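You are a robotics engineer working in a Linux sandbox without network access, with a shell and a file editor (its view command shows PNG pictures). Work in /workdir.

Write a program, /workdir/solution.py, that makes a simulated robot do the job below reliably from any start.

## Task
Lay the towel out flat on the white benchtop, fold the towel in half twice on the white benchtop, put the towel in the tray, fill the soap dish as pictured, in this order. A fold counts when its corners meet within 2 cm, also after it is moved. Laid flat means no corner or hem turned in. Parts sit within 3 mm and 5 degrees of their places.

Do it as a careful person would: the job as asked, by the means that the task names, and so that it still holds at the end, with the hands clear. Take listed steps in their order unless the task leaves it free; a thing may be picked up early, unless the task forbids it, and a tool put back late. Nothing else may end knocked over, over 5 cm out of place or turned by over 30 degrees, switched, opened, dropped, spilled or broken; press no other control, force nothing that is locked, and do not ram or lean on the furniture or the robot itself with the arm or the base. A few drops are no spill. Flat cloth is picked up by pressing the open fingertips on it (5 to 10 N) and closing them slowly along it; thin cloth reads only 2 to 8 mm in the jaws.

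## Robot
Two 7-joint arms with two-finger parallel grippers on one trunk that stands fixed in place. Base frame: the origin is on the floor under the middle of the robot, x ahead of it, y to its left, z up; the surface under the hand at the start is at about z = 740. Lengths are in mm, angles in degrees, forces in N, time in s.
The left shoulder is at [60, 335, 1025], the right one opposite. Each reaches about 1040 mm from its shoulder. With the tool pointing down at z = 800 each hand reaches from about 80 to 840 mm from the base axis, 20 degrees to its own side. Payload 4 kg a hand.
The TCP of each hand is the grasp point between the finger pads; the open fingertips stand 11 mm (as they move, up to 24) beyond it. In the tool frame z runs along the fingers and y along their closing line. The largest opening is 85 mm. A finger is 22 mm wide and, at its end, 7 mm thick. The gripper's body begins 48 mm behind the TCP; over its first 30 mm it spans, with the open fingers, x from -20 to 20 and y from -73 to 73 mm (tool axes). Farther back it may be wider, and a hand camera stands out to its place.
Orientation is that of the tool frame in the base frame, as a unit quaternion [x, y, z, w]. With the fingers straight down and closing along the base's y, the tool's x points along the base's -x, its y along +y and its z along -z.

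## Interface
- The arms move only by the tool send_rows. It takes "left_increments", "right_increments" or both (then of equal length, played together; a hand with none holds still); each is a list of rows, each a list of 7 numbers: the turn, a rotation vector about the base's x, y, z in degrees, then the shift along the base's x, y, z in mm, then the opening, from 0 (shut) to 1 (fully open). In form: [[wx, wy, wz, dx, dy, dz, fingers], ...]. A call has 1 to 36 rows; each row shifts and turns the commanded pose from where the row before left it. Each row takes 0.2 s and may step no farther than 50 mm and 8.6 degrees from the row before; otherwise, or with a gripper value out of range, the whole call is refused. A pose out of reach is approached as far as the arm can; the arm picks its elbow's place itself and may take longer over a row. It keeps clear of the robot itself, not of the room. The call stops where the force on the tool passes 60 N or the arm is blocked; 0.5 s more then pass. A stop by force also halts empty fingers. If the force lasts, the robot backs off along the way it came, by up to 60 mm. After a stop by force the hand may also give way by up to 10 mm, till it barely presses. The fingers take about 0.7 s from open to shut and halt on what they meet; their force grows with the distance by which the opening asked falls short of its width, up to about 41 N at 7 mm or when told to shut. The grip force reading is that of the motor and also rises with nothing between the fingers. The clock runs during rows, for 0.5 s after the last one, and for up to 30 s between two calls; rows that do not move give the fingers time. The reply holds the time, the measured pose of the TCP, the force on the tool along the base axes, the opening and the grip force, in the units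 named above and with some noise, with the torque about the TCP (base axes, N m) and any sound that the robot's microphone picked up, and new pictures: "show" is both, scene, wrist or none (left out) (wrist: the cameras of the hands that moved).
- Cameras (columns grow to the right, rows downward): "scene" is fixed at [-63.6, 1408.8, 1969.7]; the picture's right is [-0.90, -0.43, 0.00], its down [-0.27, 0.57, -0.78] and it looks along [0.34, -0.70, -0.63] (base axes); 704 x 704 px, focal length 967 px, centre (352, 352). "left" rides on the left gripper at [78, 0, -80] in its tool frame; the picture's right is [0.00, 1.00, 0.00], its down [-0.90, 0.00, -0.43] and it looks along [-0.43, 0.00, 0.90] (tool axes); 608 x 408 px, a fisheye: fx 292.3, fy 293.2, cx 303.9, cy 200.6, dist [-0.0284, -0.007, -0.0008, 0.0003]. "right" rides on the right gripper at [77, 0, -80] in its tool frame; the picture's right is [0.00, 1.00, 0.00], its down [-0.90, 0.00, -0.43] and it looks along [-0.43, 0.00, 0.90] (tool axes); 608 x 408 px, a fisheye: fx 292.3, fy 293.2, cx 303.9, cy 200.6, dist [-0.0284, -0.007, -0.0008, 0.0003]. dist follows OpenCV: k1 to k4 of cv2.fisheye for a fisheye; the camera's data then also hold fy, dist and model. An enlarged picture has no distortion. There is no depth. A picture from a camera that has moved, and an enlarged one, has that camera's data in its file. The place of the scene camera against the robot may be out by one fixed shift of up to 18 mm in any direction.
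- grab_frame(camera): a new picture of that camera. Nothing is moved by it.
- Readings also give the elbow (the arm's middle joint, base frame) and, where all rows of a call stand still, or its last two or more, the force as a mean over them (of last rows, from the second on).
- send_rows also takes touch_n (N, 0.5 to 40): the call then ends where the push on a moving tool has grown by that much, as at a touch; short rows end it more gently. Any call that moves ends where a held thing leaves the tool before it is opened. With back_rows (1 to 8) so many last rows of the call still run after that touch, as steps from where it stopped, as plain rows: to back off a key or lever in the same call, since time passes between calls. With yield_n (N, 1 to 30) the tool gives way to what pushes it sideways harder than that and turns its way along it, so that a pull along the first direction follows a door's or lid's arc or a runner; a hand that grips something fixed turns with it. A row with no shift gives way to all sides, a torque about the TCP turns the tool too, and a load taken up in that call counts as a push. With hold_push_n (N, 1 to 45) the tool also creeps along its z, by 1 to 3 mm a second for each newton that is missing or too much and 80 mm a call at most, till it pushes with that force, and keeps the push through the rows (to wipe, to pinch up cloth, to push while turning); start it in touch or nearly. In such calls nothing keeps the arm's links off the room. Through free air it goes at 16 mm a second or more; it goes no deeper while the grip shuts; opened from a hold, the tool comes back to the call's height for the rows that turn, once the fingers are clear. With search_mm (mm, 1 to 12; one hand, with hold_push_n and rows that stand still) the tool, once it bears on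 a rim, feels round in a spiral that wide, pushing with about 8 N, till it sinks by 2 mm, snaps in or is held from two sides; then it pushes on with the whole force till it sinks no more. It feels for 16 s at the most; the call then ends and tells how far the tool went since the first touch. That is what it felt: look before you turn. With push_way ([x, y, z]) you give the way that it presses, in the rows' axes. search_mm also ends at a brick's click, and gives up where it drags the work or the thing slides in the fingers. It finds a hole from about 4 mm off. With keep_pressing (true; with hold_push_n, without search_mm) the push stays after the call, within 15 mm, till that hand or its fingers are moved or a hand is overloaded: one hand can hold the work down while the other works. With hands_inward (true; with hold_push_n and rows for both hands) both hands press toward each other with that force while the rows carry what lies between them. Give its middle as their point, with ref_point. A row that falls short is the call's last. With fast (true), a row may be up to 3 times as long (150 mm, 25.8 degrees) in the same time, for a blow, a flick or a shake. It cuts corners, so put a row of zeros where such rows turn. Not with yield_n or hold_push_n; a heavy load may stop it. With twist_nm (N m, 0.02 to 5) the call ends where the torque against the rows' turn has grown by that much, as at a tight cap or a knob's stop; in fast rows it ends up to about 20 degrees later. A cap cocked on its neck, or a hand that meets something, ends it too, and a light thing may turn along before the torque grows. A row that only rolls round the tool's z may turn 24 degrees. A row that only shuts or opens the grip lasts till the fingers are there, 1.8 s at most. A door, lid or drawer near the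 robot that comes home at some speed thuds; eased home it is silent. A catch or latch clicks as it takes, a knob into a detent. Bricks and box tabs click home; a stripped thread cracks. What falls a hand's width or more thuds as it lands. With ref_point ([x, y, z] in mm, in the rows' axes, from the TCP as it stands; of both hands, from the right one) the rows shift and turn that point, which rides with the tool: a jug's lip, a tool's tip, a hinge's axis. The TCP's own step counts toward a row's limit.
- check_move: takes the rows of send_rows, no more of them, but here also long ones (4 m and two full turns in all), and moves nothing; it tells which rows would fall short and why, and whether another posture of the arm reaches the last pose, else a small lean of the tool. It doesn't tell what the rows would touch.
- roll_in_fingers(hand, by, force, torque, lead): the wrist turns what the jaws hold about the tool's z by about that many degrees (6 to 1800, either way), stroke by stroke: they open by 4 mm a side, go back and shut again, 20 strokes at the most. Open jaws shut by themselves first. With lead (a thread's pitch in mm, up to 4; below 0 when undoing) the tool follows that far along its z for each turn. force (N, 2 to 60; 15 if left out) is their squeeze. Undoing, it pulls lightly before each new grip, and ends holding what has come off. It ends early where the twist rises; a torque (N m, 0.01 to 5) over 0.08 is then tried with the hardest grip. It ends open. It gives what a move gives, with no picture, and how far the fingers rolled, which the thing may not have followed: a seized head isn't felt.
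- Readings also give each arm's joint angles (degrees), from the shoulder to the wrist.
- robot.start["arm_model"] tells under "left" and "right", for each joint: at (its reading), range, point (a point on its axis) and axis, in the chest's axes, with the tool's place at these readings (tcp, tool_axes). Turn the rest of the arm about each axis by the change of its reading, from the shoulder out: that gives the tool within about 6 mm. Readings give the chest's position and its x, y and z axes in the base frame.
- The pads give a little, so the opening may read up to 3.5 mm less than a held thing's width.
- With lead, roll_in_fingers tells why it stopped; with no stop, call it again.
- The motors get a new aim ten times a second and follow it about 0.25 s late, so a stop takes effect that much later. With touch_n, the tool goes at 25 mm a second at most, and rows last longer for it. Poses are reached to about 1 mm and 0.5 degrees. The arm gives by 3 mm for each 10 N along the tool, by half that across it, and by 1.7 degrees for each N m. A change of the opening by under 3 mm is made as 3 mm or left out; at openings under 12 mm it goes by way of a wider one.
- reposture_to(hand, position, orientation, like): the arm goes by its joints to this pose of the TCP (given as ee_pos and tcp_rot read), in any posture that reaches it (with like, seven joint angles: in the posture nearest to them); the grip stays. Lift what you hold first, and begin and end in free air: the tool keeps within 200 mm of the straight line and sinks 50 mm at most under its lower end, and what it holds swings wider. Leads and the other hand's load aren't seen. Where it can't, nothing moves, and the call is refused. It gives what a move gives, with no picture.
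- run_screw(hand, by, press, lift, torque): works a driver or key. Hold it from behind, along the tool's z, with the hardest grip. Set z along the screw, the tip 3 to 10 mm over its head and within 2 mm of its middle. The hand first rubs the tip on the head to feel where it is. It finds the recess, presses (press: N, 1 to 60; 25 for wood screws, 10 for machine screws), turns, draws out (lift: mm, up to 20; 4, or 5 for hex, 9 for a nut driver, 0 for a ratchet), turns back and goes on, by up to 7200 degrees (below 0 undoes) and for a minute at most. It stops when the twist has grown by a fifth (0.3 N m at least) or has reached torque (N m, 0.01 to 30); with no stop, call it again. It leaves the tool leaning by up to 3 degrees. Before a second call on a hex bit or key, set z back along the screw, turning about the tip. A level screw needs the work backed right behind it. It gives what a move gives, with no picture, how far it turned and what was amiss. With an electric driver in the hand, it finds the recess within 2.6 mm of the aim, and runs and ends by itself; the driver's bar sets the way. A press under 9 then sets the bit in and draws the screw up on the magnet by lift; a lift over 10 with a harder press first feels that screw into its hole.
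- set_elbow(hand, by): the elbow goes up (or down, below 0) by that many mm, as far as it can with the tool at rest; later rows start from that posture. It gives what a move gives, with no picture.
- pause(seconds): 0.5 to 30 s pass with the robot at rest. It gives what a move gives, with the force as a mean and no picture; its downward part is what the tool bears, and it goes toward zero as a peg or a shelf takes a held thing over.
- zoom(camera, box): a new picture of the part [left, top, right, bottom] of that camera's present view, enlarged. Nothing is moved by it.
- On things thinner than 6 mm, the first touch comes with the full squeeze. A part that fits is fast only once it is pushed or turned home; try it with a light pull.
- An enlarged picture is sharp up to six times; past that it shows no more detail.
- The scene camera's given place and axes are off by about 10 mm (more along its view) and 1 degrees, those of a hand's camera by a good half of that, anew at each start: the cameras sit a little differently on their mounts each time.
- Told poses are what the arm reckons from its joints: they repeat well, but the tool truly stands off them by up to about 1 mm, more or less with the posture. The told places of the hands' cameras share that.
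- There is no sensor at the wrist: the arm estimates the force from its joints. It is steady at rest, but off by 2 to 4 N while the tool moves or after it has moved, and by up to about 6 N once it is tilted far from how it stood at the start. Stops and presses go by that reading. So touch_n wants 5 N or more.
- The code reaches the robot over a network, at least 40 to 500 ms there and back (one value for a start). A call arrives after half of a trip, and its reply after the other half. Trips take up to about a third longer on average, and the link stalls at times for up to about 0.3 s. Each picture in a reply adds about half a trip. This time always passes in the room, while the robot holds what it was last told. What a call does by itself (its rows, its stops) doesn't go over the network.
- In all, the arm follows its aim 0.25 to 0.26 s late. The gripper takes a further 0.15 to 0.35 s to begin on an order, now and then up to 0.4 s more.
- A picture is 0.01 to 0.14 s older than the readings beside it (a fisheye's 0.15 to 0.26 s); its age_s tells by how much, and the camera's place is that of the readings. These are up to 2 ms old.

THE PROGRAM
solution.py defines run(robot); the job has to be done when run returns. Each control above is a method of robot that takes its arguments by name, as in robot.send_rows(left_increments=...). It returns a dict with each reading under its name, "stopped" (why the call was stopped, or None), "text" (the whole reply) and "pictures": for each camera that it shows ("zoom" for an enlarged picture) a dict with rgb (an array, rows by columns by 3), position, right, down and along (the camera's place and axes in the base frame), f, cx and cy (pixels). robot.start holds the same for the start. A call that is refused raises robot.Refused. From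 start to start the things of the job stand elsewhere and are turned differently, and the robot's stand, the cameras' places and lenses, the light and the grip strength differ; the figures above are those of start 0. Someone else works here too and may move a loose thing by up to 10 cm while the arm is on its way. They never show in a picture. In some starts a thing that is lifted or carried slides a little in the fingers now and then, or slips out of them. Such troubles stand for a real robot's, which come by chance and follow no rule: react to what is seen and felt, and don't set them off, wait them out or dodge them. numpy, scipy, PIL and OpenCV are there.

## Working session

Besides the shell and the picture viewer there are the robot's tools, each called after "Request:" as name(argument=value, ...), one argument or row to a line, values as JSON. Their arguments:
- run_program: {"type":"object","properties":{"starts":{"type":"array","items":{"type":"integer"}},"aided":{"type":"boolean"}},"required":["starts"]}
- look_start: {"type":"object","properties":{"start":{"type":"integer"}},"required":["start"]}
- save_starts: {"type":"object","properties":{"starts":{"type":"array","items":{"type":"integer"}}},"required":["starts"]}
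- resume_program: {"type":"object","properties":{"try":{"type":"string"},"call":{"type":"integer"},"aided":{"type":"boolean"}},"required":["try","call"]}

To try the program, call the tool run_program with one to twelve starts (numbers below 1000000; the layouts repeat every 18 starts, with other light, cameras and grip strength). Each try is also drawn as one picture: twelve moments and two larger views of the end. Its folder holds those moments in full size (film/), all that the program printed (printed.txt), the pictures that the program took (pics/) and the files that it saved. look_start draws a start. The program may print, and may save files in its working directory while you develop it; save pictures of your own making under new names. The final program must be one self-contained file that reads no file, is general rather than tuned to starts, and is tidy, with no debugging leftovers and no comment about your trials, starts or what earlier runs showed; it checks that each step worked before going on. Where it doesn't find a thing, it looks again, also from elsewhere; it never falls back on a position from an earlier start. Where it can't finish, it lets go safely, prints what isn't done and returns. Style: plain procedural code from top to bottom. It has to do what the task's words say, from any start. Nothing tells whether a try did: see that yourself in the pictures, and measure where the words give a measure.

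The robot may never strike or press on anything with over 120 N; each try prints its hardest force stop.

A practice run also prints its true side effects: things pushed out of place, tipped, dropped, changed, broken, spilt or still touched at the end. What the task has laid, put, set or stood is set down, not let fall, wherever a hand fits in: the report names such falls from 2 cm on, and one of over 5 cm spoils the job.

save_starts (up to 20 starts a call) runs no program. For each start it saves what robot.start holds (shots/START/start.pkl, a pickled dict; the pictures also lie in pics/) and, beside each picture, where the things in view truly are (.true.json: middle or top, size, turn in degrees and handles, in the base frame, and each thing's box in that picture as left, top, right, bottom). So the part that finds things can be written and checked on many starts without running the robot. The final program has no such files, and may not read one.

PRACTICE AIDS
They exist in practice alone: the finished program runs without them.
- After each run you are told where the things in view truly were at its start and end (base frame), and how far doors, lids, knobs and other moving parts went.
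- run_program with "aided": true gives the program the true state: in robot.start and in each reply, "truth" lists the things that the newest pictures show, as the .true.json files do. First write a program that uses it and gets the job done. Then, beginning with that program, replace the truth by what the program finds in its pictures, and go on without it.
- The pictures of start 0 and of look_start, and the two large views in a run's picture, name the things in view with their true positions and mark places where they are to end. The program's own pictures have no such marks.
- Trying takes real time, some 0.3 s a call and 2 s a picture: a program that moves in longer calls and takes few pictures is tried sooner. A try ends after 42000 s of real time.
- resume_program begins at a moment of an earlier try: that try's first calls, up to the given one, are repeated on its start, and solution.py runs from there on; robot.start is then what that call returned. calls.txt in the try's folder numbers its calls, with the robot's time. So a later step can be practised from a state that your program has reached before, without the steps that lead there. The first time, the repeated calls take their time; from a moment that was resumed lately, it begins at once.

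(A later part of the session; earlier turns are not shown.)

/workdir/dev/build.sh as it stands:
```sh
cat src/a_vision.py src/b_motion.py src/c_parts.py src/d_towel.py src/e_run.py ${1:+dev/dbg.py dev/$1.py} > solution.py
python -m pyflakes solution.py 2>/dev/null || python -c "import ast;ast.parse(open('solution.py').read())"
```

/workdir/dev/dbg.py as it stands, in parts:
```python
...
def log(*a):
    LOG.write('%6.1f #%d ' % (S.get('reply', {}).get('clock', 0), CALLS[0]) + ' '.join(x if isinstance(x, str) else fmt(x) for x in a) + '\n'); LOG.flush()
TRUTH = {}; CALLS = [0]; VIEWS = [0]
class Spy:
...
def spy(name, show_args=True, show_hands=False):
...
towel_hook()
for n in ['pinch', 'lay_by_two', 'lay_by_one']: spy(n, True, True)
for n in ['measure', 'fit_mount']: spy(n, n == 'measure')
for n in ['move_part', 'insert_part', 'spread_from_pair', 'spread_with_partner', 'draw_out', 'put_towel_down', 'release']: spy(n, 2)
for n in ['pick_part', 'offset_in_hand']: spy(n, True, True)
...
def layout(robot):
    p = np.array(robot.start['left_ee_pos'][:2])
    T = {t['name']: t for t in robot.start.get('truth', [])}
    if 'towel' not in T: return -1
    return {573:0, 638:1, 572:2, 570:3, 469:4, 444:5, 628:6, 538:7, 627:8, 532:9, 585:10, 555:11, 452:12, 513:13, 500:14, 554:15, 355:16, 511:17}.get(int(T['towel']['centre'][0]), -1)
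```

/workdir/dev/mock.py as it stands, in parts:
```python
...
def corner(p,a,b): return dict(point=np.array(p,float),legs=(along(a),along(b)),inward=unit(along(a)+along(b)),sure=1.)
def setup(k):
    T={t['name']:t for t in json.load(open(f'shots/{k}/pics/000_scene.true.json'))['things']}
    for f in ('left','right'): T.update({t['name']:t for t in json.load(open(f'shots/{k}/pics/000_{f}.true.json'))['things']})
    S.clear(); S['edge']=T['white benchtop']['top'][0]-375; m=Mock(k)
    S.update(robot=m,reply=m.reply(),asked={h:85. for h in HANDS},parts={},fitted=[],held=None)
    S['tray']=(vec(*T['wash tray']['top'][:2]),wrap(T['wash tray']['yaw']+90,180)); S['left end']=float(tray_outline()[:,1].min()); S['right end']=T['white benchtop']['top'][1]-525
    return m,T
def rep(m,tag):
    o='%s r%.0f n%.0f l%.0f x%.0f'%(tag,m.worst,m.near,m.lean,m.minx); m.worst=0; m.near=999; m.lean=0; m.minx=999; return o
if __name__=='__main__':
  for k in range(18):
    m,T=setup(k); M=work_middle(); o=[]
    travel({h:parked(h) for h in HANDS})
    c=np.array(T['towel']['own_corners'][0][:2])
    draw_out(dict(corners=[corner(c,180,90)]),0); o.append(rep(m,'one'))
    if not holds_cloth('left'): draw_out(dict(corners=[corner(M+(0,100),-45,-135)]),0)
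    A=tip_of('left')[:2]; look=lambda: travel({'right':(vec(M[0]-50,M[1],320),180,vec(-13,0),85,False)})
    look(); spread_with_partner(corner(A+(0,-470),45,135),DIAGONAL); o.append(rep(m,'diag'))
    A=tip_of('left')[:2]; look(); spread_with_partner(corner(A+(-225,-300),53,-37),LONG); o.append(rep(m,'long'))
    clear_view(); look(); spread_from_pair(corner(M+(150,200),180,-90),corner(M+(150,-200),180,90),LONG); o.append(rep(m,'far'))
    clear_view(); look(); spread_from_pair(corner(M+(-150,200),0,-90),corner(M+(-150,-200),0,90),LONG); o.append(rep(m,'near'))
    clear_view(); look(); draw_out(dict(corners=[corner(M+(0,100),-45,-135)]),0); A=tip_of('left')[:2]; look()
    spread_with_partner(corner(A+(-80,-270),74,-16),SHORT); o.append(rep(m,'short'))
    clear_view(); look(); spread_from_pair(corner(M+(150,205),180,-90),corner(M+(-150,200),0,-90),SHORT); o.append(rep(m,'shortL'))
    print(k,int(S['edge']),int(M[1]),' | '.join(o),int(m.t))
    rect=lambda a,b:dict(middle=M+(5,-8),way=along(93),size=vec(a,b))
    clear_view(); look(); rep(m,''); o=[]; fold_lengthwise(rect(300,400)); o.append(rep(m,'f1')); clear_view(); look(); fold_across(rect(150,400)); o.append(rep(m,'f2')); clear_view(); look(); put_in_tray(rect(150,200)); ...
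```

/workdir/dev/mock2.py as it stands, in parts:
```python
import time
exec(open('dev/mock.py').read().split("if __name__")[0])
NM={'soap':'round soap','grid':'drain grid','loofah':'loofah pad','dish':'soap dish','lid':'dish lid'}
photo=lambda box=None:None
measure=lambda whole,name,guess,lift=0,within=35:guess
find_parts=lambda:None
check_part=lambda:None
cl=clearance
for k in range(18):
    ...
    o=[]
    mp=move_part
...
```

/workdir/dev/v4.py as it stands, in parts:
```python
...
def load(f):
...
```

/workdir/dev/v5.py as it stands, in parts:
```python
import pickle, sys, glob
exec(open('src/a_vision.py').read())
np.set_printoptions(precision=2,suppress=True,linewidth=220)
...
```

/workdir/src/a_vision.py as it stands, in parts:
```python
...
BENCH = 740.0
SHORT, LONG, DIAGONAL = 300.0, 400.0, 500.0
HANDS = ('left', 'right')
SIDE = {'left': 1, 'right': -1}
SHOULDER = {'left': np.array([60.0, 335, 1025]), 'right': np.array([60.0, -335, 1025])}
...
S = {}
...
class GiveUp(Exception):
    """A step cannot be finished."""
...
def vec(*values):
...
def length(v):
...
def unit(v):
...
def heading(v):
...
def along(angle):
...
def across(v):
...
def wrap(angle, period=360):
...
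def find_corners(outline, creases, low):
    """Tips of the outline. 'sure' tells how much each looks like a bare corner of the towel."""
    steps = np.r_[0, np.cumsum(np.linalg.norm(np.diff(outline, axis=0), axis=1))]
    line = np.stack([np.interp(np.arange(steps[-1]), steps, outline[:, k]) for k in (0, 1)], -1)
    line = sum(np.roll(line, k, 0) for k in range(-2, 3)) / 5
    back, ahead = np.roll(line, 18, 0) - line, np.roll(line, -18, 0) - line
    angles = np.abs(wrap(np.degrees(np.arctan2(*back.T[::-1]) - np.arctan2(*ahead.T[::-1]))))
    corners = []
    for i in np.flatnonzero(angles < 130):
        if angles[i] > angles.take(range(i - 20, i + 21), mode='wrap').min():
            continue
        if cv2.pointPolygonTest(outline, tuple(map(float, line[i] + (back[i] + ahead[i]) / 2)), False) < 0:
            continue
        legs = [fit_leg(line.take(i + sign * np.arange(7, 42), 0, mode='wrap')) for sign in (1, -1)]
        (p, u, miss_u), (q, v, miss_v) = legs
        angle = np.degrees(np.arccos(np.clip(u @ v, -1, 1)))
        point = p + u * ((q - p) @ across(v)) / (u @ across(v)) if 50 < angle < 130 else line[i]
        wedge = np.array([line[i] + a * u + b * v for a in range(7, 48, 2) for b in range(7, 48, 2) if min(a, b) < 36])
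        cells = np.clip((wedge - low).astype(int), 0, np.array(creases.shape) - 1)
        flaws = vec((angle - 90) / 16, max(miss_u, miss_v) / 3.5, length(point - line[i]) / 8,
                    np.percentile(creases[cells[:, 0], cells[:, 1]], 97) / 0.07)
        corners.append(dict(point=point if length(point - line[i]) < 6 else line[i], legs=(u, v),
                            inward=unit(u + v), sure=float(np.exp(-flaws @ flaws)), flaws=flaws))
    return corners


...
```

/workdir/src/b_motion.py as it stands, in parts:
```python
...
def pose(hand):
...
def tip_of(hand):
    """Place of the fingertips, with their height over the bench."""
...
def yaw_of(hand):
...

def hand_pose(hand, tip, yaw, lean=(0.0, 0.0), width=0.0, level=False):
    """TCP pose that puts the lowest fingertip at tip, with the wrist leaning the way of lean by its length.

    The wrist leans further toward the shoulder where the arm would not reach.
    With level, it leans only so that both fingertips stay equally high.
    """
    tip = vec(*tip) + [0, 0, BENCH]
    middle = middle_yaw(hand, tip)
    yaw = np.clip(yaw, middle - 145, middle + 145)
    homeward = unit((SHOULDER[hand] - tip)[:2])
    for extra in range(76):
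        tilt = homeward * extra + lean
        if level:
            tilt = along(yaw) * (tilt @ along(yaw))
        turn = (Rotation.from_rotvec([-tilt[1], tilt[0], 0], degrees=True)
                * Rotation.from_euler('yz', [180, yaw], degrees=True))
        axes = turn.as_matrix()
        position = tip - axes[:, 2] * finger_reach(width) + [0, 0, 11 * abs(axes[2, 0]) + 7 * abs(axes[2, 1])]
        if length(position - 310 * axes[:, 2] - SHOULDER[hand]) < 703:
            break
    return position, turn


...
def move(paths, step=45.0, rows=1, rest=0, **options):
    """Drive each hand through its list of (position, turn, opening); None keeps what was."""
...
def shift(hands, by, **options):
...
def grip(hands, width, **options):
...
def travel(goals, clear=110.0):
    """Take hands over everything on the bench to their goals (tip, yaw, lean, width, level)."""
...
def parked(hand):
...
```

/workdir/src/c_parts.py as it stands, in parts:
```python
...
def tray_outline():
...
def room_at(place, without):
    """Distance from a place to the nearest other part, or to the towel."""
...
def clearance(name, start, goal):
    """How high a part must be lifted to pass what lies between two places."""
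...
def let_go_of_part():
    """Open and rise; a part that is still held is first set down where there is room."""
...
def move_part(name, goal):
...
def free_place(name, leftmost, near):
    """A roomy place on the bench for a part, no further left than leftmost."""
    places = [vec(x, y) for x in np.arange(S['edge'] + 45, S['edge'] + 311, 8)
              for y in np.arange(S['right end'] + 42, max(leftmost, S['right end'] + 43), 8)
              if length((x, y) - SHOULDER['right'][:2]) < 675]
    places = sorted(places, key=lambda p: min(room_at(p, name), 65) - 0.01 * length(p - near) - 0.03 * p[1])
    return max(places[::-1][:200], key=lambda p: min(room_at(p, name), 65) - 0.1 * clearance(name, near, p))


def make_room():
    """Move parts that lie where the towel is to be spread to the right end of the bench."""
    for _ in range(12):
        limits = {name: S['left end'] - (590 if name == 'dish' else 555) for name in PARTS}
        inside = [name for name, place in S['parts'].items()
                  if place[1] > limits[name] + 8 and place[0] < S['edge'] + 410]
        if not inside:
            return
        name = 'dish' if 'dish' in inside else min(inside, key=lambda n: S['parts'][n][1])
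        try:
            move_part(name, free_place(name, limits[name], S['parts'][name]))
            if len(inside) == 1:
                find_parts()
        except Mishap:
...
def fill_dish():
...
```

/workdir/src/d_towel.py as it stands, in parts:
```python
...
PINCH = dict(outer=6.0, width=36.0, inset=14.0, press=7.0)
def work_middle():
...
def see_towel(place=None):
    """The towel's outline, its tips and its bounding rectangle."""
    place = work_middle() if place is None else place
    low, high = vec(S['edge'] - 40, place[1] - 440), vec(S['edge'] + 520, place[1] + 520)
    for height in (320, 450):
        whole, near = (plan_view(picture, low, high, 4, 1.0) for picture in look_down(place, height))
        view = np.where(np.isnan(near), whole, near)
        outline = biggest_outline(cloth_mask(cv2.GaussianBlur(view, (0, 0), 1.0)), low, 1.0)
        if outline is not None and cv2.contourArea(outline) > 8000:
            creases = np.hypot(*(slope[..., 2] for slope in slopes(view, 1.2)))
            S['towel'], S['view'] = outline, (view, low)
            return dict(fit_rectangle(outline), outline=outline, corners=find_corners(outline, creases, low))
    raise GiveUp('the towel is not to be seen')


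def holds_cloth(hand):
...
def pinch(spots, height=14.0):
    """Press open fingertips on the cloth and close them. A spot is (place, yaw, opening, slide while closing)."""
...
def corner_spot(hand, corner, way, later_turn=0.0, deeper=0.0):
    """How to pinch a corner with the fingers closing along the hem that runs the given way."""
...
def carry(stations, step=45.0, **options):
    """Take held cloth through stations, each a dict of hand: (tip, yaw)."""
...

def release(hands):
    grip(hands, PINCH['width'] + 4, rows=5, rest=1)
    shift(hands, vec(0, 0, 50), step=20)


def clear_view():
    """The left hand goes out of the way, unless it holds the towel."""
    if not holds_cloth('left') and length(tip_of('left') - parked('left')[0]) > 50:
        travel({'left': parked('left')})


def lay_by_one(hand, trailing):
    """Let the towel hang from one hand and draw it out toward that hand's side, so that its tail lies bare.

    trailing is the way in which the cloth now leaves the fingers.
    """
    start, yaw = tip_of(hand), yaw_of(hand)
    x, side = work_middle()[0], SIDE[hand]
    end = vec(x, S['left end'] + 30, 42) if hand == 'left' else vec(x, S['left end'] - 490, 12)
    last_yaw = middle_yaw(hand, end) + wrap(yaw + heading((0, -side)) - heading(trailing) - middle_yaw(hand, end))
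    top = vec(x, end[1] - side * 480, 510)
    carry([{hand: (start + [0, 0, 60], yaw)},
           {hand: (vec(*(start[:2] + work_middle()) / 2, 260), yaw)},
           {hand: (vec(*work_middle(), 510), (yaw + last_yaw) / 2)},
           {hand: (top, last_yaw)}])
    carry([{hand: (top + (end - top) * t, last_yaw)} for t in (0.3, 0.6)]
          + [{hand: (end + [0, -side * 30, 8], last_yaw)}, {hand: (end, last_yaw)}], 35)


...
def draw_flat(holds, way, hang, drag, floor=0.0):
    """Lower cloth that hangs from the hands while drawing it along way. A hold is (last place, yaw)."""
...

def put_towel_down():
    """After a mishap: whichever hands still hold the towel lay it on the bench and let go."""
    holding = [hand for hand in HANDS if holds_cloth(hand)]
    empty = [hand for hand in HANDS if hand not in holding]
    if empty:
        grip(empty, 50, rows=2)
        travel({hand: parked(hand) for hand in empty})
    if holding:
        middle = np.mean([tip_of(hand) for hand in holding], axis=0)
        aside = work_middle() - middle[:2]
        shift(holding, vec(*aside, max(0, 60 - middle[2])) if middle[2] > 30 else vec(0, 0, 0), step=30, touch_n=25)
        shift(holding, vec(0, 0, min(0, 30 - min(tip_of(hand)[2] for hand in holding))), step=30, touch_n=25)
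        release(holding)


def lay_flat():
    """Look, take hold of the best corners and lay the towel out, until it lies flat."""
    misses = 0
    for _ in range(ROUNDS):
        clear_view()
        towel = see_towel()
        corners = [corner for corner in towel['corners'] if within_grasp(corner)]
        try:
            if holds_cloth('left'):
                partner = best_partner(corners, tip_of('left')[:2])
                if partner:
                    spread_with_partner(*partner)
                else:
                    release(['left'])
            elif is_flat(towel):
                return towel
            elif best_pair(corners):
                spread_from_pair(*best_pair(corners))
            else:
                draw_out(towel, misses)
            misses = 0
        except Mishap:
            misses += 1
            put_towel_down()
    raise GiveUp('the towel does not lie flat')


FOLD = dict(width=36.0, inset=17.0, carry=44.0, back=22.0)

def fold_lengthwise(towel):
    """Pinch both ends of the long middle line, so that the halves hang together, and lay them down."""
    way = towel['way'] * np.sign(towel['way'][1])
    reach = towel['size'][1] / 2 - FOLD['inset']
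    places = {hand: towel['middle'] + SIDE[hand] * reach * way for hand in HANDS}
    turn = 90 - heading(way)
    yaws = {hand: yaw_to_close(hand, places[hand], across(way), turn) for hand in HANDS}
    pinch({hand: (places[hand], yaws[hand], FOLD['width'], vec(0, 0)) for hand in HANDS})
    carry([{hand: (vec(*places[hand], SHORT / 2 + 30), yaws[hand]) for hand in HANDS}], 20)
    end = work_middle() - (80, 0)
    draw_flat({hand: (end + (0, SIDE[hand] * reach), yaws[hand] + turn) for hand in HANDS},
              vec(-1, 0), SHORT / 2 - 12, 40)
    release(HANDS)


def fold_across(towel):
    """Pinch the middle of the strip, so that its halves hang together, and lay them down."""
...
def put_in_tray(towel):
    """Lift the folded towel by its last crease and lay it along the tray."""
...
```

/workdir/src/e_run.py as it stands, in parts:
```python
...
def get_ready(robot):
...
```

```bash
cd /workdir && python - <<'E'
def sub(f,a,b,n=1):
    s=open(f).read(); assert s.count(a)>=1,(f,a); open(f,'w').write(s.replace(a,b,n))
f='src/b_motion.py'
sub(f,"""def hand_pose(hand""","""def within_reach(hand, position, fingers):
    \"\"\"Whether the arm, elbow up, reaches this TCP position with the fingers pointing this way.\"\"\"
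    arm = position - 310 * fingers - SHOULDER[hand]
    if length(arm) > 703:
        return False
    bend = np.arccos(np.clip((length(arm) ** 2 + 314 ** 2 - 420 ** 2) / (2 * 314 * length(arm)), -1, 1))
    rise = np.arcsin(unit(arm)[2]) - bend
    return vec(*(unit(arm[:2]) * np.cos(rise)), np.sin(rise)) @ fingers > np.cos(np.radians(111))


def hand_pose(hand""")
sub(f,"""        if length(position - 310 * axes[:, 2] - SHOULDER[hand]) < 703:""","""        if within_reach(hand, position, axes[:, 2]):""")
f='src/a_vision.py'
sub(f,"""                            inward=unit(u + v), sure=float(np.exp(-flaws @ flaws)), flaws=flaws))""",
"""                            inward=unit(u + v), sure=float(np.exp(-flaws @ flaws)),
                            square=abs(angle - 90) < 24 and length(point - line[i]) < 7))""")
f='src/c_parts.py'
sub(f,"""    return max(places[::-1][:200], key=lambda p: min(room_at(p, name), 65) - 0.1 * clearance(name, near, p))
""","""    return max(places[::-1][:200], key=lambda p: min(room_at(p, name), 65) - 0.1 * clearance(name, near, p))


def put_dish_back():
    home = S['dish home']
    for _ in range(5):
        find_parts()
        goal = max((home + r * along(a) for r in (0, 15, 30) for a in range(0, 360, 30)),
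                   key=lambda p: min(room_at(p, 'dish'), 55))
        if length(S['parts']['dish'] - home) < 40 or room_at(goal, 'dish') < 42:
            return
        try:
            move_part('dish', goal)
        except Mishap:
            let_go_of_part()
""")
sub(f,"""              if length((x, y) - SHOULDER['right'][:2]) < 675]""","""              if length((x, y) - SHOULDER['right'][:2]) < 675
              and (name == 'dish' or length((x, y) - S['dish home']) > 60)]""")

f='src/d_towel.py'
s=open(f).read()
a=s.index('def lay_by_one'); b=s.index('def put_towel_down')
s=s[:a]+'''def draw_flat(holds, way, hang, drag, floor=0.0, last=7.0):
    """Lower hanging cloth while drawing it along way, in the curve that keeps it taut as it lands.

    A hold is a hand's last place and its yaw; drag is how far the cloth's end is to slide.
    """
    def station(back, height):
        return {hand: (vec(*(place - way * back), floor + height), yaw) for hand, (place, yaw) in holds.items()}

    curve = []
    for share in (0.03, 0.1, 0.2, 0.35, 0.5, 0.7):
        pull, hanging = 0.8 * share * hang, (1 - share) * hang
        ahead = share * hang + pull * np.arcsinh(hanging / pull)
        height = np.hypot(hanging, pull) - pull
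        curve.append(station(hang - ahead + drag * height / hang, max(height, last + 8)))
    top = max(hang + 30, tip_of(next(iter(holds)))[2] - floor)
    carry([station(hang + drag + 15, top), station(hang + drag + 15, hang + 30)], 35)
    carry([station(hang + drag, hang + 5), *curve, station(0, last)], 30, rest=0)


def farthest_tip(towel, place):
    return max(towel['corners'], key=lambda corner: length(corner['point'] - place) + 25 * corner['sure'])


def draw_out(corner, misses):
    """Hang the towel from the left hand and draw it out, so that its lowest corner lies bare. The hand holds on."""
    travel({'right': parked('right')})
    sideways = across(corner['point'] - SHOULDER['left'][:2])
    hem = max(corner['legs'], key=lambda leg: abs(leg @ sideways))
    pinch({'left': corner_spot('left', corner, hem, deeper=min(8 * misses, 24))}, 65)
    start, yaw, middle = tip_of('left'), yaw_of('left'), work_middle()
    carry([{'left': (start + [0, 0, 60], yaw)}, {'left': (vec(*(start[:2] + middle) / 2, 260), yaw)},
           {'left': (vec(*middle, 500), 150)}])
    draw_flat({'left': (vec(middle[0], S['left end'] + 130), 150)}, vec(0, 1), DIAGONAL - 30, 85, last=42)


def lay_by_two(hang, way, widest, top):
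    """Hang the towel from both hands, pull it taut between them, and draw it out along way."""
    left, right = tip_of('left')[:2], tip_of('right')[:2]
    start, bearing = (left + right) / 2, heading(left - right)
    turn = wrap(90 - bearing)
    yaws = {hand: yaw_of(hand) for hand in HANDS}
    slack = min(length(left - right), widest - 40) - 15

    def holds(middle, share, apart):
        return {hand: (middle + SIDE[hand] * apart / 2 * along(bearing + turn * share), yaws[hand] + turn * share)
                for hand in HANDS}

    def station(middle, height, share):
        return {hand: (vec(*place, height), yaw) for hand, (place, yaw) in holds(middle, share, slack).items()}

    carry([station(start, 60, 0), station((start + work_middle()) / 2, top / 2, 0)]
          + [station(work_middle(), top, share) for share in np.linspace(0, 1, 2 + int(abs(turn) / 30))])
    taut = shift(['right'], vec(0, slack - widest, 0), step=5, touch_n=6)
    span = length(tip_of('left') - tip_of('right')) - (10 if taut else 0)
    end = work_middle() + way * (hang / 2 - 2)
    draw_flat(holds(end, 1, span), way, hang, 100 if way[0] > 0 else 35)
    return span


def spread(corners, places):
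    """Pinch these ends of a long hem (the left hand may hold its end already) and lay the towel out from it."""
    hem = unit(places['left'] - places['right'])
    turn = wrap(90 - heading(hem))
    surest = max(corners.values(), key=lambda corner: corner['sure'])
    way = vec(np.sign(across(hem) @ surest['inward']), 0)
    top = SHORT + 40 if len(corners) == 2 and min(c['sure'] for c in corners.values()) > 0.3 else 440
    pinch({hand: corner_spot(hand, corner, -SIDE[hand] * hem, turn) for hand, corner in corners.items()}, 25)
    lay_by_two(SHORT - PINCH['inset'], way, LONG - 45, top)
    release(HANDS, 1)


def untangle(towel, misses):
    """Find a corner, then the one opposite, then one next to them, and lay the towel out by a long hem."""
    tips = [corner for corner in towel['corners'] if within_grasp(corner)] or towel['corners']
    near = [corner for corner in tips if corner['point'][1] > work_middle()[1] - 90] or tips
    tail = max(near, key=lambda corner: corner['sure'] + 0.001 * corner['point'][1])
    for _ in range(3):
        if holds_cloth('left'):
            release(['left'])
        draw_out(tail, misses)
        held = tip_of('left')[:2]
        tail = farthest_tip(see_towel(), held)
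        if length(tail['point'] - held) > 385:
            break
    pinch({'right': corner_spot('right', tail, unit(held - tail['point']))}, 25)
    lay_by_two(240, vec(-1, 0), DIAGONAL - 30, 380)
    held, other = tip_of('left')[:2], tip_of('right')[:2]
    release(['right'])
    towel = see_towel()
    tips = [corner for corner in towel['corners'] if corner['sure'] > 0.25 and corner['point'][0] > held[0] + 110]
    apex = max(tips, key=lambda corner: corner['sure'] + 0.3 * (corner['point'][1] < work_middle()[1]), default=None)
    if apex and length(apex['point'] - held) > length(apex['point'] - other):
        spread({'right': apex}, {'left': held, 'right': apex['point']})
        return
    release(['left'])
    if apex:
        tail = min(towel['corners'], key=lambda corner: length(corner['point'] - other + (0, 30)))
        spread({'left': apex, 'right': tail}, {'left': apex['point'], 'right': tail['point']})


def four_corners(towel):
    """The tips nearest to the corners of the bounding rectangle, in turn round it, starting along a long side."""
    u, v = towel['way'] * towel['size'][1] / 2, across(towel['way']) * towel['size'][0] / 2
    return [min(towel['corners'], key=lambda corner: length(corner['point'] - towel['middle'] - place))
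            for place in (u + v, v - u, -u - v, u - v)]


def is_flat(towel):
    corners = four_corners(towel)
    sides = [length(a['point'] - b['point']) for a, b in zip(corners, corners[1:] + corners[:1])]
    return (cv2.contourArea(towel['outline']) > 0.935 * SHORT * LONG and all(c['square'] for c in corners)
            and all(0.92 * full < side < full + 8 for side, full in zip(sides, (LONG, SHORT) * 2)))


def within_grasp(corner):
    """Whether a corner lies on the bare bench, clear of the tray."""
    point = corner['point']
    return (S['edge'] + 2 < point[0] < S['edge'] + 370
            and cv2.pointPolygonTest(tray_outline(), tuple(map(float, point)), True) < -12)


def best_hem(towel):
    """The two bare corners that most surely end a long hem, by hand, or None. A far hem is better."""
    corners = [corner for corner in towel['corners'] if within_grasp(corner)]
    hems = []
    for a in corners:
        for b in corners:
            hem = a['point'] - b['point']
            straight = min(max(leg @ unit(hem) * sign for leg in c['legs']) for c, sign in ((a, -1), (b, 1)))
            if hem[1] > 0 and straight > 0.93 and LONG - 45 < length(hem) < LONG + 6:
                far = a['inward'][0] + b['inward'][0] < 0
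                hems.append((min(a['sure'], b['sure']) * (2 if far else 1), {'left': a, 'right': b}))
    merit, hem = max(hems, key=lambda hem: hem[0], default=(0, None))
    return hem if merit > 0.2 else None


'''+s[b:]
a=s.index('def lay_flat'); b=s.index('FOLD = dict')
s=s[:a]+'''def lay_flat():
    """Look, take hold of the best corners and lay the towel out, until it lies flat."""
    misses = 0
    for _ in range(ROUNDS):
        try:
            towel = see_towel()
            if is_flat(towel):
                return towel
            hem = best_hem(towel)
            if hem:
                spread(hem, {hand: corner['point'] for hand, corner in hem.items()})
            else:
                untangle(towel, misses)
            misses = 0
        except Mishap:
            misses += 1
            put_towel_down()
    raise GiveUp('the towel does not lie flat')


'''+s[b:]
s=s.replace('''def release(hands):
    grip(hands, PINCH['width'] + 4, rows=5, rest=1)
''','''def release(hands, outward=0):
    """Open and rise. With outward, the hands part as they open, which smooths out what they had gathered."""
    slide = PINCH['width'] / 2 * outward
    move({hand: [(pose(hand)[0] + [0, SIDE[hand] * slide, 0], None, PINCH['width'] + 4)] for hand in hands},
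         rows=5, rest=1)
''')
s=s.replace('''    place = work_middle() if place is None else place
''','''    clear_view()
    place = work_middle() if place is None else place
''')
s=s.replace('''    way = towel['way'] * np.sign(towel['way'][1])
    reach = towel['size'][1] / 2 - FOLD['inset']
    places = {hand: towel['middle'] + SIDE[hand] * reach * way for hand in HANDS}
''','''    a, b, c, d = (corner['point'] for corner in four_corners(towel))
    ends = sorted(((a + d) / 2, (b + c) / 2), key=lambda end: -end[1])
    way = unit(ends[0] - ends[1])
    places = {}
    for hand, end in zip(HANDS, ends):
        inside = cv2.pointPolygonTest(towel['outline'], tuple(map(float, end)), True)
        places[hand] = end + SIDE[hand] * way * (inside - FOLD['inset'])
    reach = length(places['left'] - places['right']) / 2
''')
open(f,'w').write(s)
E
cat > dev/x1.py <<'E'
for n in ['fold_lengthwise', 'fold_across', 'put_in_tray', 'sits_in_dish']: spy(n, 2)
ROUNDS = 5
def run(robot):
    k = layout(robot); S['id'] = 's%d' % k
    FOLD.update(width=(36., 46., 28.)[k % 3])
    try:
        get_ready(Spy(robot)); log('ready', S['edge'], S['right end'], S['left end'], S['parts'])
        make_room(); log('room', S['parts'])
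        t = lay_flat(); print('FLAT', VIEWS[0])
        fold_lengthwise(t)
        fold_across(see_towel())
        put_in_tray(see_towel())
        see_towel(S['tray'][0] - (0, 200))
    except Exception as e:
        log(traceback.format_exc()); print(repr(e))
    try:
        put_towel_down()
        put_dish_back()
        fill_dish(); print('FILLED')
    except Exception as e:
        log(traceback.format_exc()); print(repr(e))
E
sed -i "s/for n in \['pinch', 'lay_by_two', 'lay_by_one'\]/for n in ['pinch', 'lay_by_two', 'is_flat']/; s/'spread_from_pair', 'spread_with_partner', 'draw_out'/'spread', 'untangle', 'draw_out'/" dev/dbg.py
python - <<'E'
s=open('/workdir/dev/mock.py').read()
s=s[:s.index("if __name__")]+'''if __name__=='__main__':
  for k in range(18):
    m,T=setup(k); M=work_middle(); o=[]
    travel({h:parked(h) for h in HANDS})
    look=lambda: (clear_view(),travel({'right':(vec(M[0]-50,M[1],320),180,vec(-13,0),85,False)}))
    c=np.array(T['towel']['own_corners'][3][:2])
    for swap in (0,1):
        n=[0]
        def see_towel():
            look(); A=tip_of('left')[:2]; n[0]+=1; o.append(rep(m,'v%d'%n[0]))
            if n[0]==1: return dict(corners=[corner(A+(20,-360),45,135)])
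            if n[0]==2: return dict(corners=[corner(A+(20,-450),45,135)])
            return dict(corners=[corner(A+(235,-150 if swap else -300),217,127),dict(corner(A+(0,-450),90,50),sure=0)])
        untangle(dict(corners=[corner(c,180,270)]),0); o.append(rep(m,'swap' if swap else 'keep'))
        if not swap: o=o[-1:]
    H=lambda a,b:spread({'left':a,'right':b},{'left':a['point'],'right':b['point']})
    look(); H(corner(M+(150,200),180,-90),corner(M+(150,-200),180,90)); o.append(rep(m,'far')+' %d'%(tip_of('left')[0]-M[0]))
    look(); H(corner(M+(-150,200),0,-90),corner(M+(-150,-200),0,90)); o.append(rep(m,'near')+' %d'%(tip_of('left')[0]-M[0]))
    P=[M+(a*150,b*200) for a,b in ((1,1),(1,-1),(-1,-1),(-1,1))]
    rect=lambda a,b:dict(middle=M+(5,-8),way=along(93),size=vec(a,b),corners=[corner(p,0,90) for p in P],outline=np.float32(P))
    look(); rep(m,''); fold_lengthwise(rect(300,400)); o.append(rep(m,'f1')); look(); fold_across(rect(150,400)); o.append(rep(m,'f2')); look(); put_in_tray(rect(150,200)); o.append(rep(m,'tray'))
    print(k,' | '.join(o),int(m.t))
'''
s=s.replace("held=None)\n","held=None); S['dish home']=vec(*T['soap dish']['centre'][:2])\n")
open('/workdir/dev/mock.py','w').write(s)
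E
python dev/mock.py | sed 's/ x[0-9]*//g'; python dev/mock2.py | cut -c1-200
```

```text
0 keep r700 n244 l20 | v1 r703 n391 l44 | v2 r703 n389 l44 | v3 r700 n244 l20 | swap r700 n239 l21 | far r666 n300 l20 140 | near r699 n300 l22 -140 | f1 r587 n366 l16 | f2 r702 n367 l13 | tray r699 n525 l20 352
1 keep r703 n244 l21 | v1 r703 n356 l60 | v2 r703 n356 l60 | v3 r703 n244 l32 | swap r701 n239 l34 | far r701 n300 l20 140 | near r702 n300 l34 -140 | f1 r674 n366 l16 | f2 r703 n367 l32 | tray r703 n468 l22 353
2 keep r699 n244 l20 | v1 r703 n315 l49 | v2 r703 n315 l49 | v3 r685 n244 l20 | swap r702 n239 l21 | far r667 n300 l20 140 | near r701 n300 l20 -140 | f1 r581 n366 l16 | f2 r703 n358 l18 | tray r701 n433 l20 351
3 keep r703 n244 l20 | v1 r703 n326 l55 | v2 r703 n326 l55 | v3 r704 n244 l25 | swap r701 n239 l27 | far r700 n300 l20 140 | near r703 n300 l27 -140 | f1 r631 n366 l16 | f2 r703 n367 l26 | tray r702 n444 l20 352
4 keep r672 n244 l20 | v1 r702 n356 l38 | v2 r702 n356 l38 | v3 r629 n244 l20 | swap r692 n239 l20 | far r604 n300 l20 140 | near r638 n300 l20 -140 | f1 r524 n366 l16 | f2 r700 n367 l13 | tray r666 n477 l20 347
5 keep r670 n244 l20 | v1 r704 n290 l41 | v2 r704 n290 l41 | v3 r613 n244 l20 | swap r691 n239 l20 | far r600 n300 l20 140 | near r626 n300 l20 -140 | f1 r524 n366 l16 | f2 r702 n330 l13 | tray r680 n411 l18 349
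6 keep r702 n244 l20 | v1 r703 n381 l48 | v2 r703 n381 l48 | v3 r702 n244 l21 | swap r702 n239 l23 | far r679 n300 l20 140 | near r703 n300 l24 -141 | f1 r600 n366 l16 | f2 r702 n367 l17 | tray r700 n498 l20 349
7 keep r702 n244 l20 | v1 r703 n391 l38 | v2 r703 n389 l38 | v3 r690 n244 l20 | swap r702 n239 l20 | far r650 n300 l20 140 | near r696 n300 l20 -140 | f1 r607 n366 l16 | f2 r702 n367 l13 | tray r690 n578 l20 349
8 keep r701 n244 l20 | v1 r702 n391 l44 | v2 r702 n389 l44 | v3 r699 n244 l20 | swap r700 n239 l21 | far r666 n300 l20 140 | near r699 n300 l22 -140 | f1 r587 n366 l16 | f2 r701 n367 l13 | tray r699 n526 l20 351
9 keep r703 n244 l20 | v1 r702 n391 l35 | v2 r702 n389 l35 | v3 r696 n244 l20 | swap r699 n239 l20 | far r660 n300 l20 140 | near r699 n300 l21 -140 | f1 r626 n366 l16 | f2 r703 n367 l13 | tray r669 n552 l20 352
10 keep r692 n244 l20 | v1 r703 n391 l39 | v2 r703 n389 l39 | v3 r660 n244 l20 | swap r702 n239 l20 | far r629 n300 l20 140 | near r669 n300 l20 -140 | f1 r550 n366 l16 | f2 r703 n367 l13 | tray r683 n512 l20 351
11 keep r694 n244 l20 | v1 r703 n391 l38 | v2 r703 n389 l38 | v3 r658 n244 l20 | swap r702 n239 l20 | far r626 n300 l20 140 | near r666 n300 l20 -140 | f1 r555 n366 l16 | f2 r702 n367 l13 | tray r678 n520 l20 351
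12 keep r703 n244 l20 | v1 r702 n292 l52 | v2 r702 n292 l52 | v3 r695 n244 l20 | swap r701 n239 l22 | far r680 n300 l20 140 | near r702 n300 l22 -140 | f1 r595 n366 l16 | f2 r702 n336 l22 | tray r702 n414 l20 347
13 keep r703 n244 l20 | v1 r702 n291 l52 | v2 r702 n291 l52 | v3 r696 n244 l20 | swap r701 n239 l22 | far r681 n300 l20 140 | near r703 n300 l22 -140 | f1 r596 n366 l16 | f2 r703 n334 l22 | tray r700 n413 l20 346
14 keep r682 n244 l20 | v1 r702 n325 l41 | v2 r702 n325 l41 | v3 r639 n244 l20 | swap r701 n239 l20 | far r618 n300 l20 140 | near r651 n300 l20 -140 | f1 r525 n366 l16 | f2 r702 n365 l13 | tray r689 n445 l20 349
15 keep r699 n244 l20 | v1 r702 n391 l30 | v2 r702 n389 l30 | v3 r659 n244 l20 | swap r694 n239 l20 | far r627 n300 l20 140 | near r667 n300 l20 -141 | f1 r603 n366 l16 | f2 r675 n367 l13 | tray r629 n539 l18 352
16 keep r638 n244 l20 | v1 r701 n362 l32 | v2 r701 n362 l32 | v3 r589 n244 l20 | swap r663 n239 l20 | far r565 n300 l20 140 | near r595 n300 l20 -140 | f1 r524 n366 l16 | f2 r684 n367 l13 | tray r624 n486 l20 347
17 keep r700 n244 l20 | v1 r702 n296 l52 | v2 r703 n296 l52 | v3 r693 n244 l20 | swap r702 n239 l22 | far r678 n300 l20 140 | near r700 n300 l22 -140 | f1 r592 n366 l16 | f2 r702 n340 l21 | tray r701 n418 l20 347
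0 5 ['dish 165 h10 room59', 'loofah 84 h10 room68', 'grid 261 h22 room38']  r669 n600 l3 x330 44 0.1
1 5 ['dish 168 h10 room80', 'lid 83 h10 room66', 'soap 275 h22 room67']  r688 n600 l6 x330 42 0.1
2 5 ['loofah 260 h62 room67', 'soap 182 h10 room68', 'grid 181 h10 room66', 'lid 313 h62 room55']  r683 n600 l0 x330 66 0.2
3 5 ['dish 232 h10 room83', 'lid 107 h10 room69', 'soap 222 h10 room60', 'grid 225 h10 room45']  r683 n600 l0 x330 58 0.2
4 5 ['grid 193 h10 room79', 'lid 301 h62 room58', 'loofah 175 h10 room47']  r541 n600 l5 x330 47 0.1
5 5 ['dish 230 h10 room65', 'grid 128 h10 room65', 'soap 228 h10 room65']  r524 n600 l0 x281 44 0.1
6 5 ['dish 266 h10 room159', 'lid 251 h24 room65', 'soap 205 h10 room54', 'loofah 210 h10 room46']  r727 n600 l5 x330 63 0.2
7 5 ['grid 243 h10 room77', 'loofah 374 h28 room67']  r569 n600 l0 x330 33 0.1
8 5 ['dish 217 h28 room67', 'soap 44 h10 room44', 'loofah 336 h28 room44']  r689 n600 l5 x330 46 0.1
9 5 ['dish 237 h28 room122', 'soap 146 h10 room69', 'lid 144 h10 room72', 'loofah 119 h10 room69', 'grid 291 h10 room65']  r702 n600 l20 x330 73 0.2
10 5 ['dish 262 h22 room108', 'soap 85 h10 room101', 'loofah 222 h10 room89', 'grid 141 h10 room67', 'lid 266 h10 room58']  r616 n600 l0 x330 70 0.2
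11 5 ['dish 274 h22 room131', 'soap 78 h10 room65', 'loofah 318 h28 room57', 'lid 212 h24 room52']  r637 n600 l9 x330 61 0.1
12 5 ['dish 180 h10 room80', 'loofah 326 h10 room134', 'grid 227 h10 room62']  r616 n600 l20 x330 45 0.1
13 5 ['dish 79 h10 room111', 'loofah 293 h62 room56', 'lid 108 h28 room48', 'grid 276 h28 room45']  r620 n600 l1 x330 61 0.1
14 5 ['dish 189 h10 room67', 'grid 157 h10 room68']  r524 n600 l0 x320 29 0.1
15 5 ['dish 340 h28 room71', 'soap 54 h10 room66', 'grid 290 h41 room65']  r585 n600 l0 x310 47 0.1
16 5 ['dish 268 h41 room66', 'lid 70 h10 room65', 'loofah 97 h10 room61', 'grid 277 h62 room40']  r524 n600 l1 x274 60 0.2
17 5 ['dish 104 h10 room129', 'soap 115 h10 room56', 'loofah 267 h10 room50']  r591 n600 l0 x330 41 0.1
```

```bash
cd /workdir && cat >> dev/dbg.py <<'E'
SNAP = [0]
def snap(tag, half=85):
    sc = S['robot'].start['pictures']['scene']; hs = [h for h in HANDS if S['asked'][h] < 60] or ['left']
    p = np.mean([tip_of(h) for h in hs], 0); p[2] = BENCH + p[2] / 2 + 20
    r = np.array([sc['right'], sc['down'], sc['along']]) @ (p - sc['position']); c = np.clip(352 + sc['f'] * r[:2] / r[2], half, 704 - half)
    im = S['robot'].zoom(camera='scene', box=[int(c[0] - half), int(c[1] - half), int(c[0] + half), int(c[1] + half)])['pictures']['zoom']['rgb']
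    im = cv2.resize(im[..., ::-1], (500, 500), interpolation=cv2.INTER_AREA); cv2.putText(im, '%s %d %s' % (S.get('id'), SNAP[0], tag), (5, 25), 0, .9, (0, 0, 255), 2)
    cv2.imwrite('s%02d.jpg' % SNAP[0], im); T = TRUTH.get('towel', {}); log('SNAP', SNAP[0], tag, T.get('own_corners'), T.get('lies_open')); SNAP[0] += 1
def snap_after(name):
    f = globals()[name]
    def g(*a, **k):
        r = f(*a, **k)
        if S.get('snap'): snap(name)
        return r
    globals()[name] = g
for n in ['pinch', 'carry', 'release']: snap_after(n)
E
sed -i "s/        fold_lengthwise(t)/        S['snap'] = 1; fold_lengthwise(t)/; s/^        put_towel_down()/        S['snap'] = 0; put_towel_down()/" dev/x1.py
python - <<'E'
import pickle
s=pickle.load(open('/workdir/shots/0/start.pkl','rb')); print(s['pictures']['scene'].keys())
E
sh dev/build.sh x1; sed -n '/^def put_towel_down/,/^def lay_flat/p' src/d_towel.py
```

```text
dict_keys(['position', 'right', 'down', 'along', 'f', 'cx', 'cy', 'age_s', 'rgb'])
def put_towel_down():
    """After a mishap: whichever hands still hold the towel lay it on the bench and let go."""
    holding = [hand for hand in HANDS if holds_cloth(hand)]
    empty = [hand for hand in HANDS if hand not in holding]
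    if empty:
        grip(empty, 50, rows=2)
        travel({hand: parked(hand) for hand in empty})
    if holding:
        middle = np.mean([tip_of(hand) for hand in holding], axis=0)
        aside = work_middle() - middle[:2]
        shift(holding, vec(*aside, max(0, 60 - middle[2])) if middle[2] > 30 else vec(0, 0, 0), step=30, touch_n=25)
        shift(holding, vec(0, 0, min(0, 30 - min(tip_of(hand)[2] for hand in holding))), step=30, touch_n=25)
        release(holding)


def lay_flat():
```

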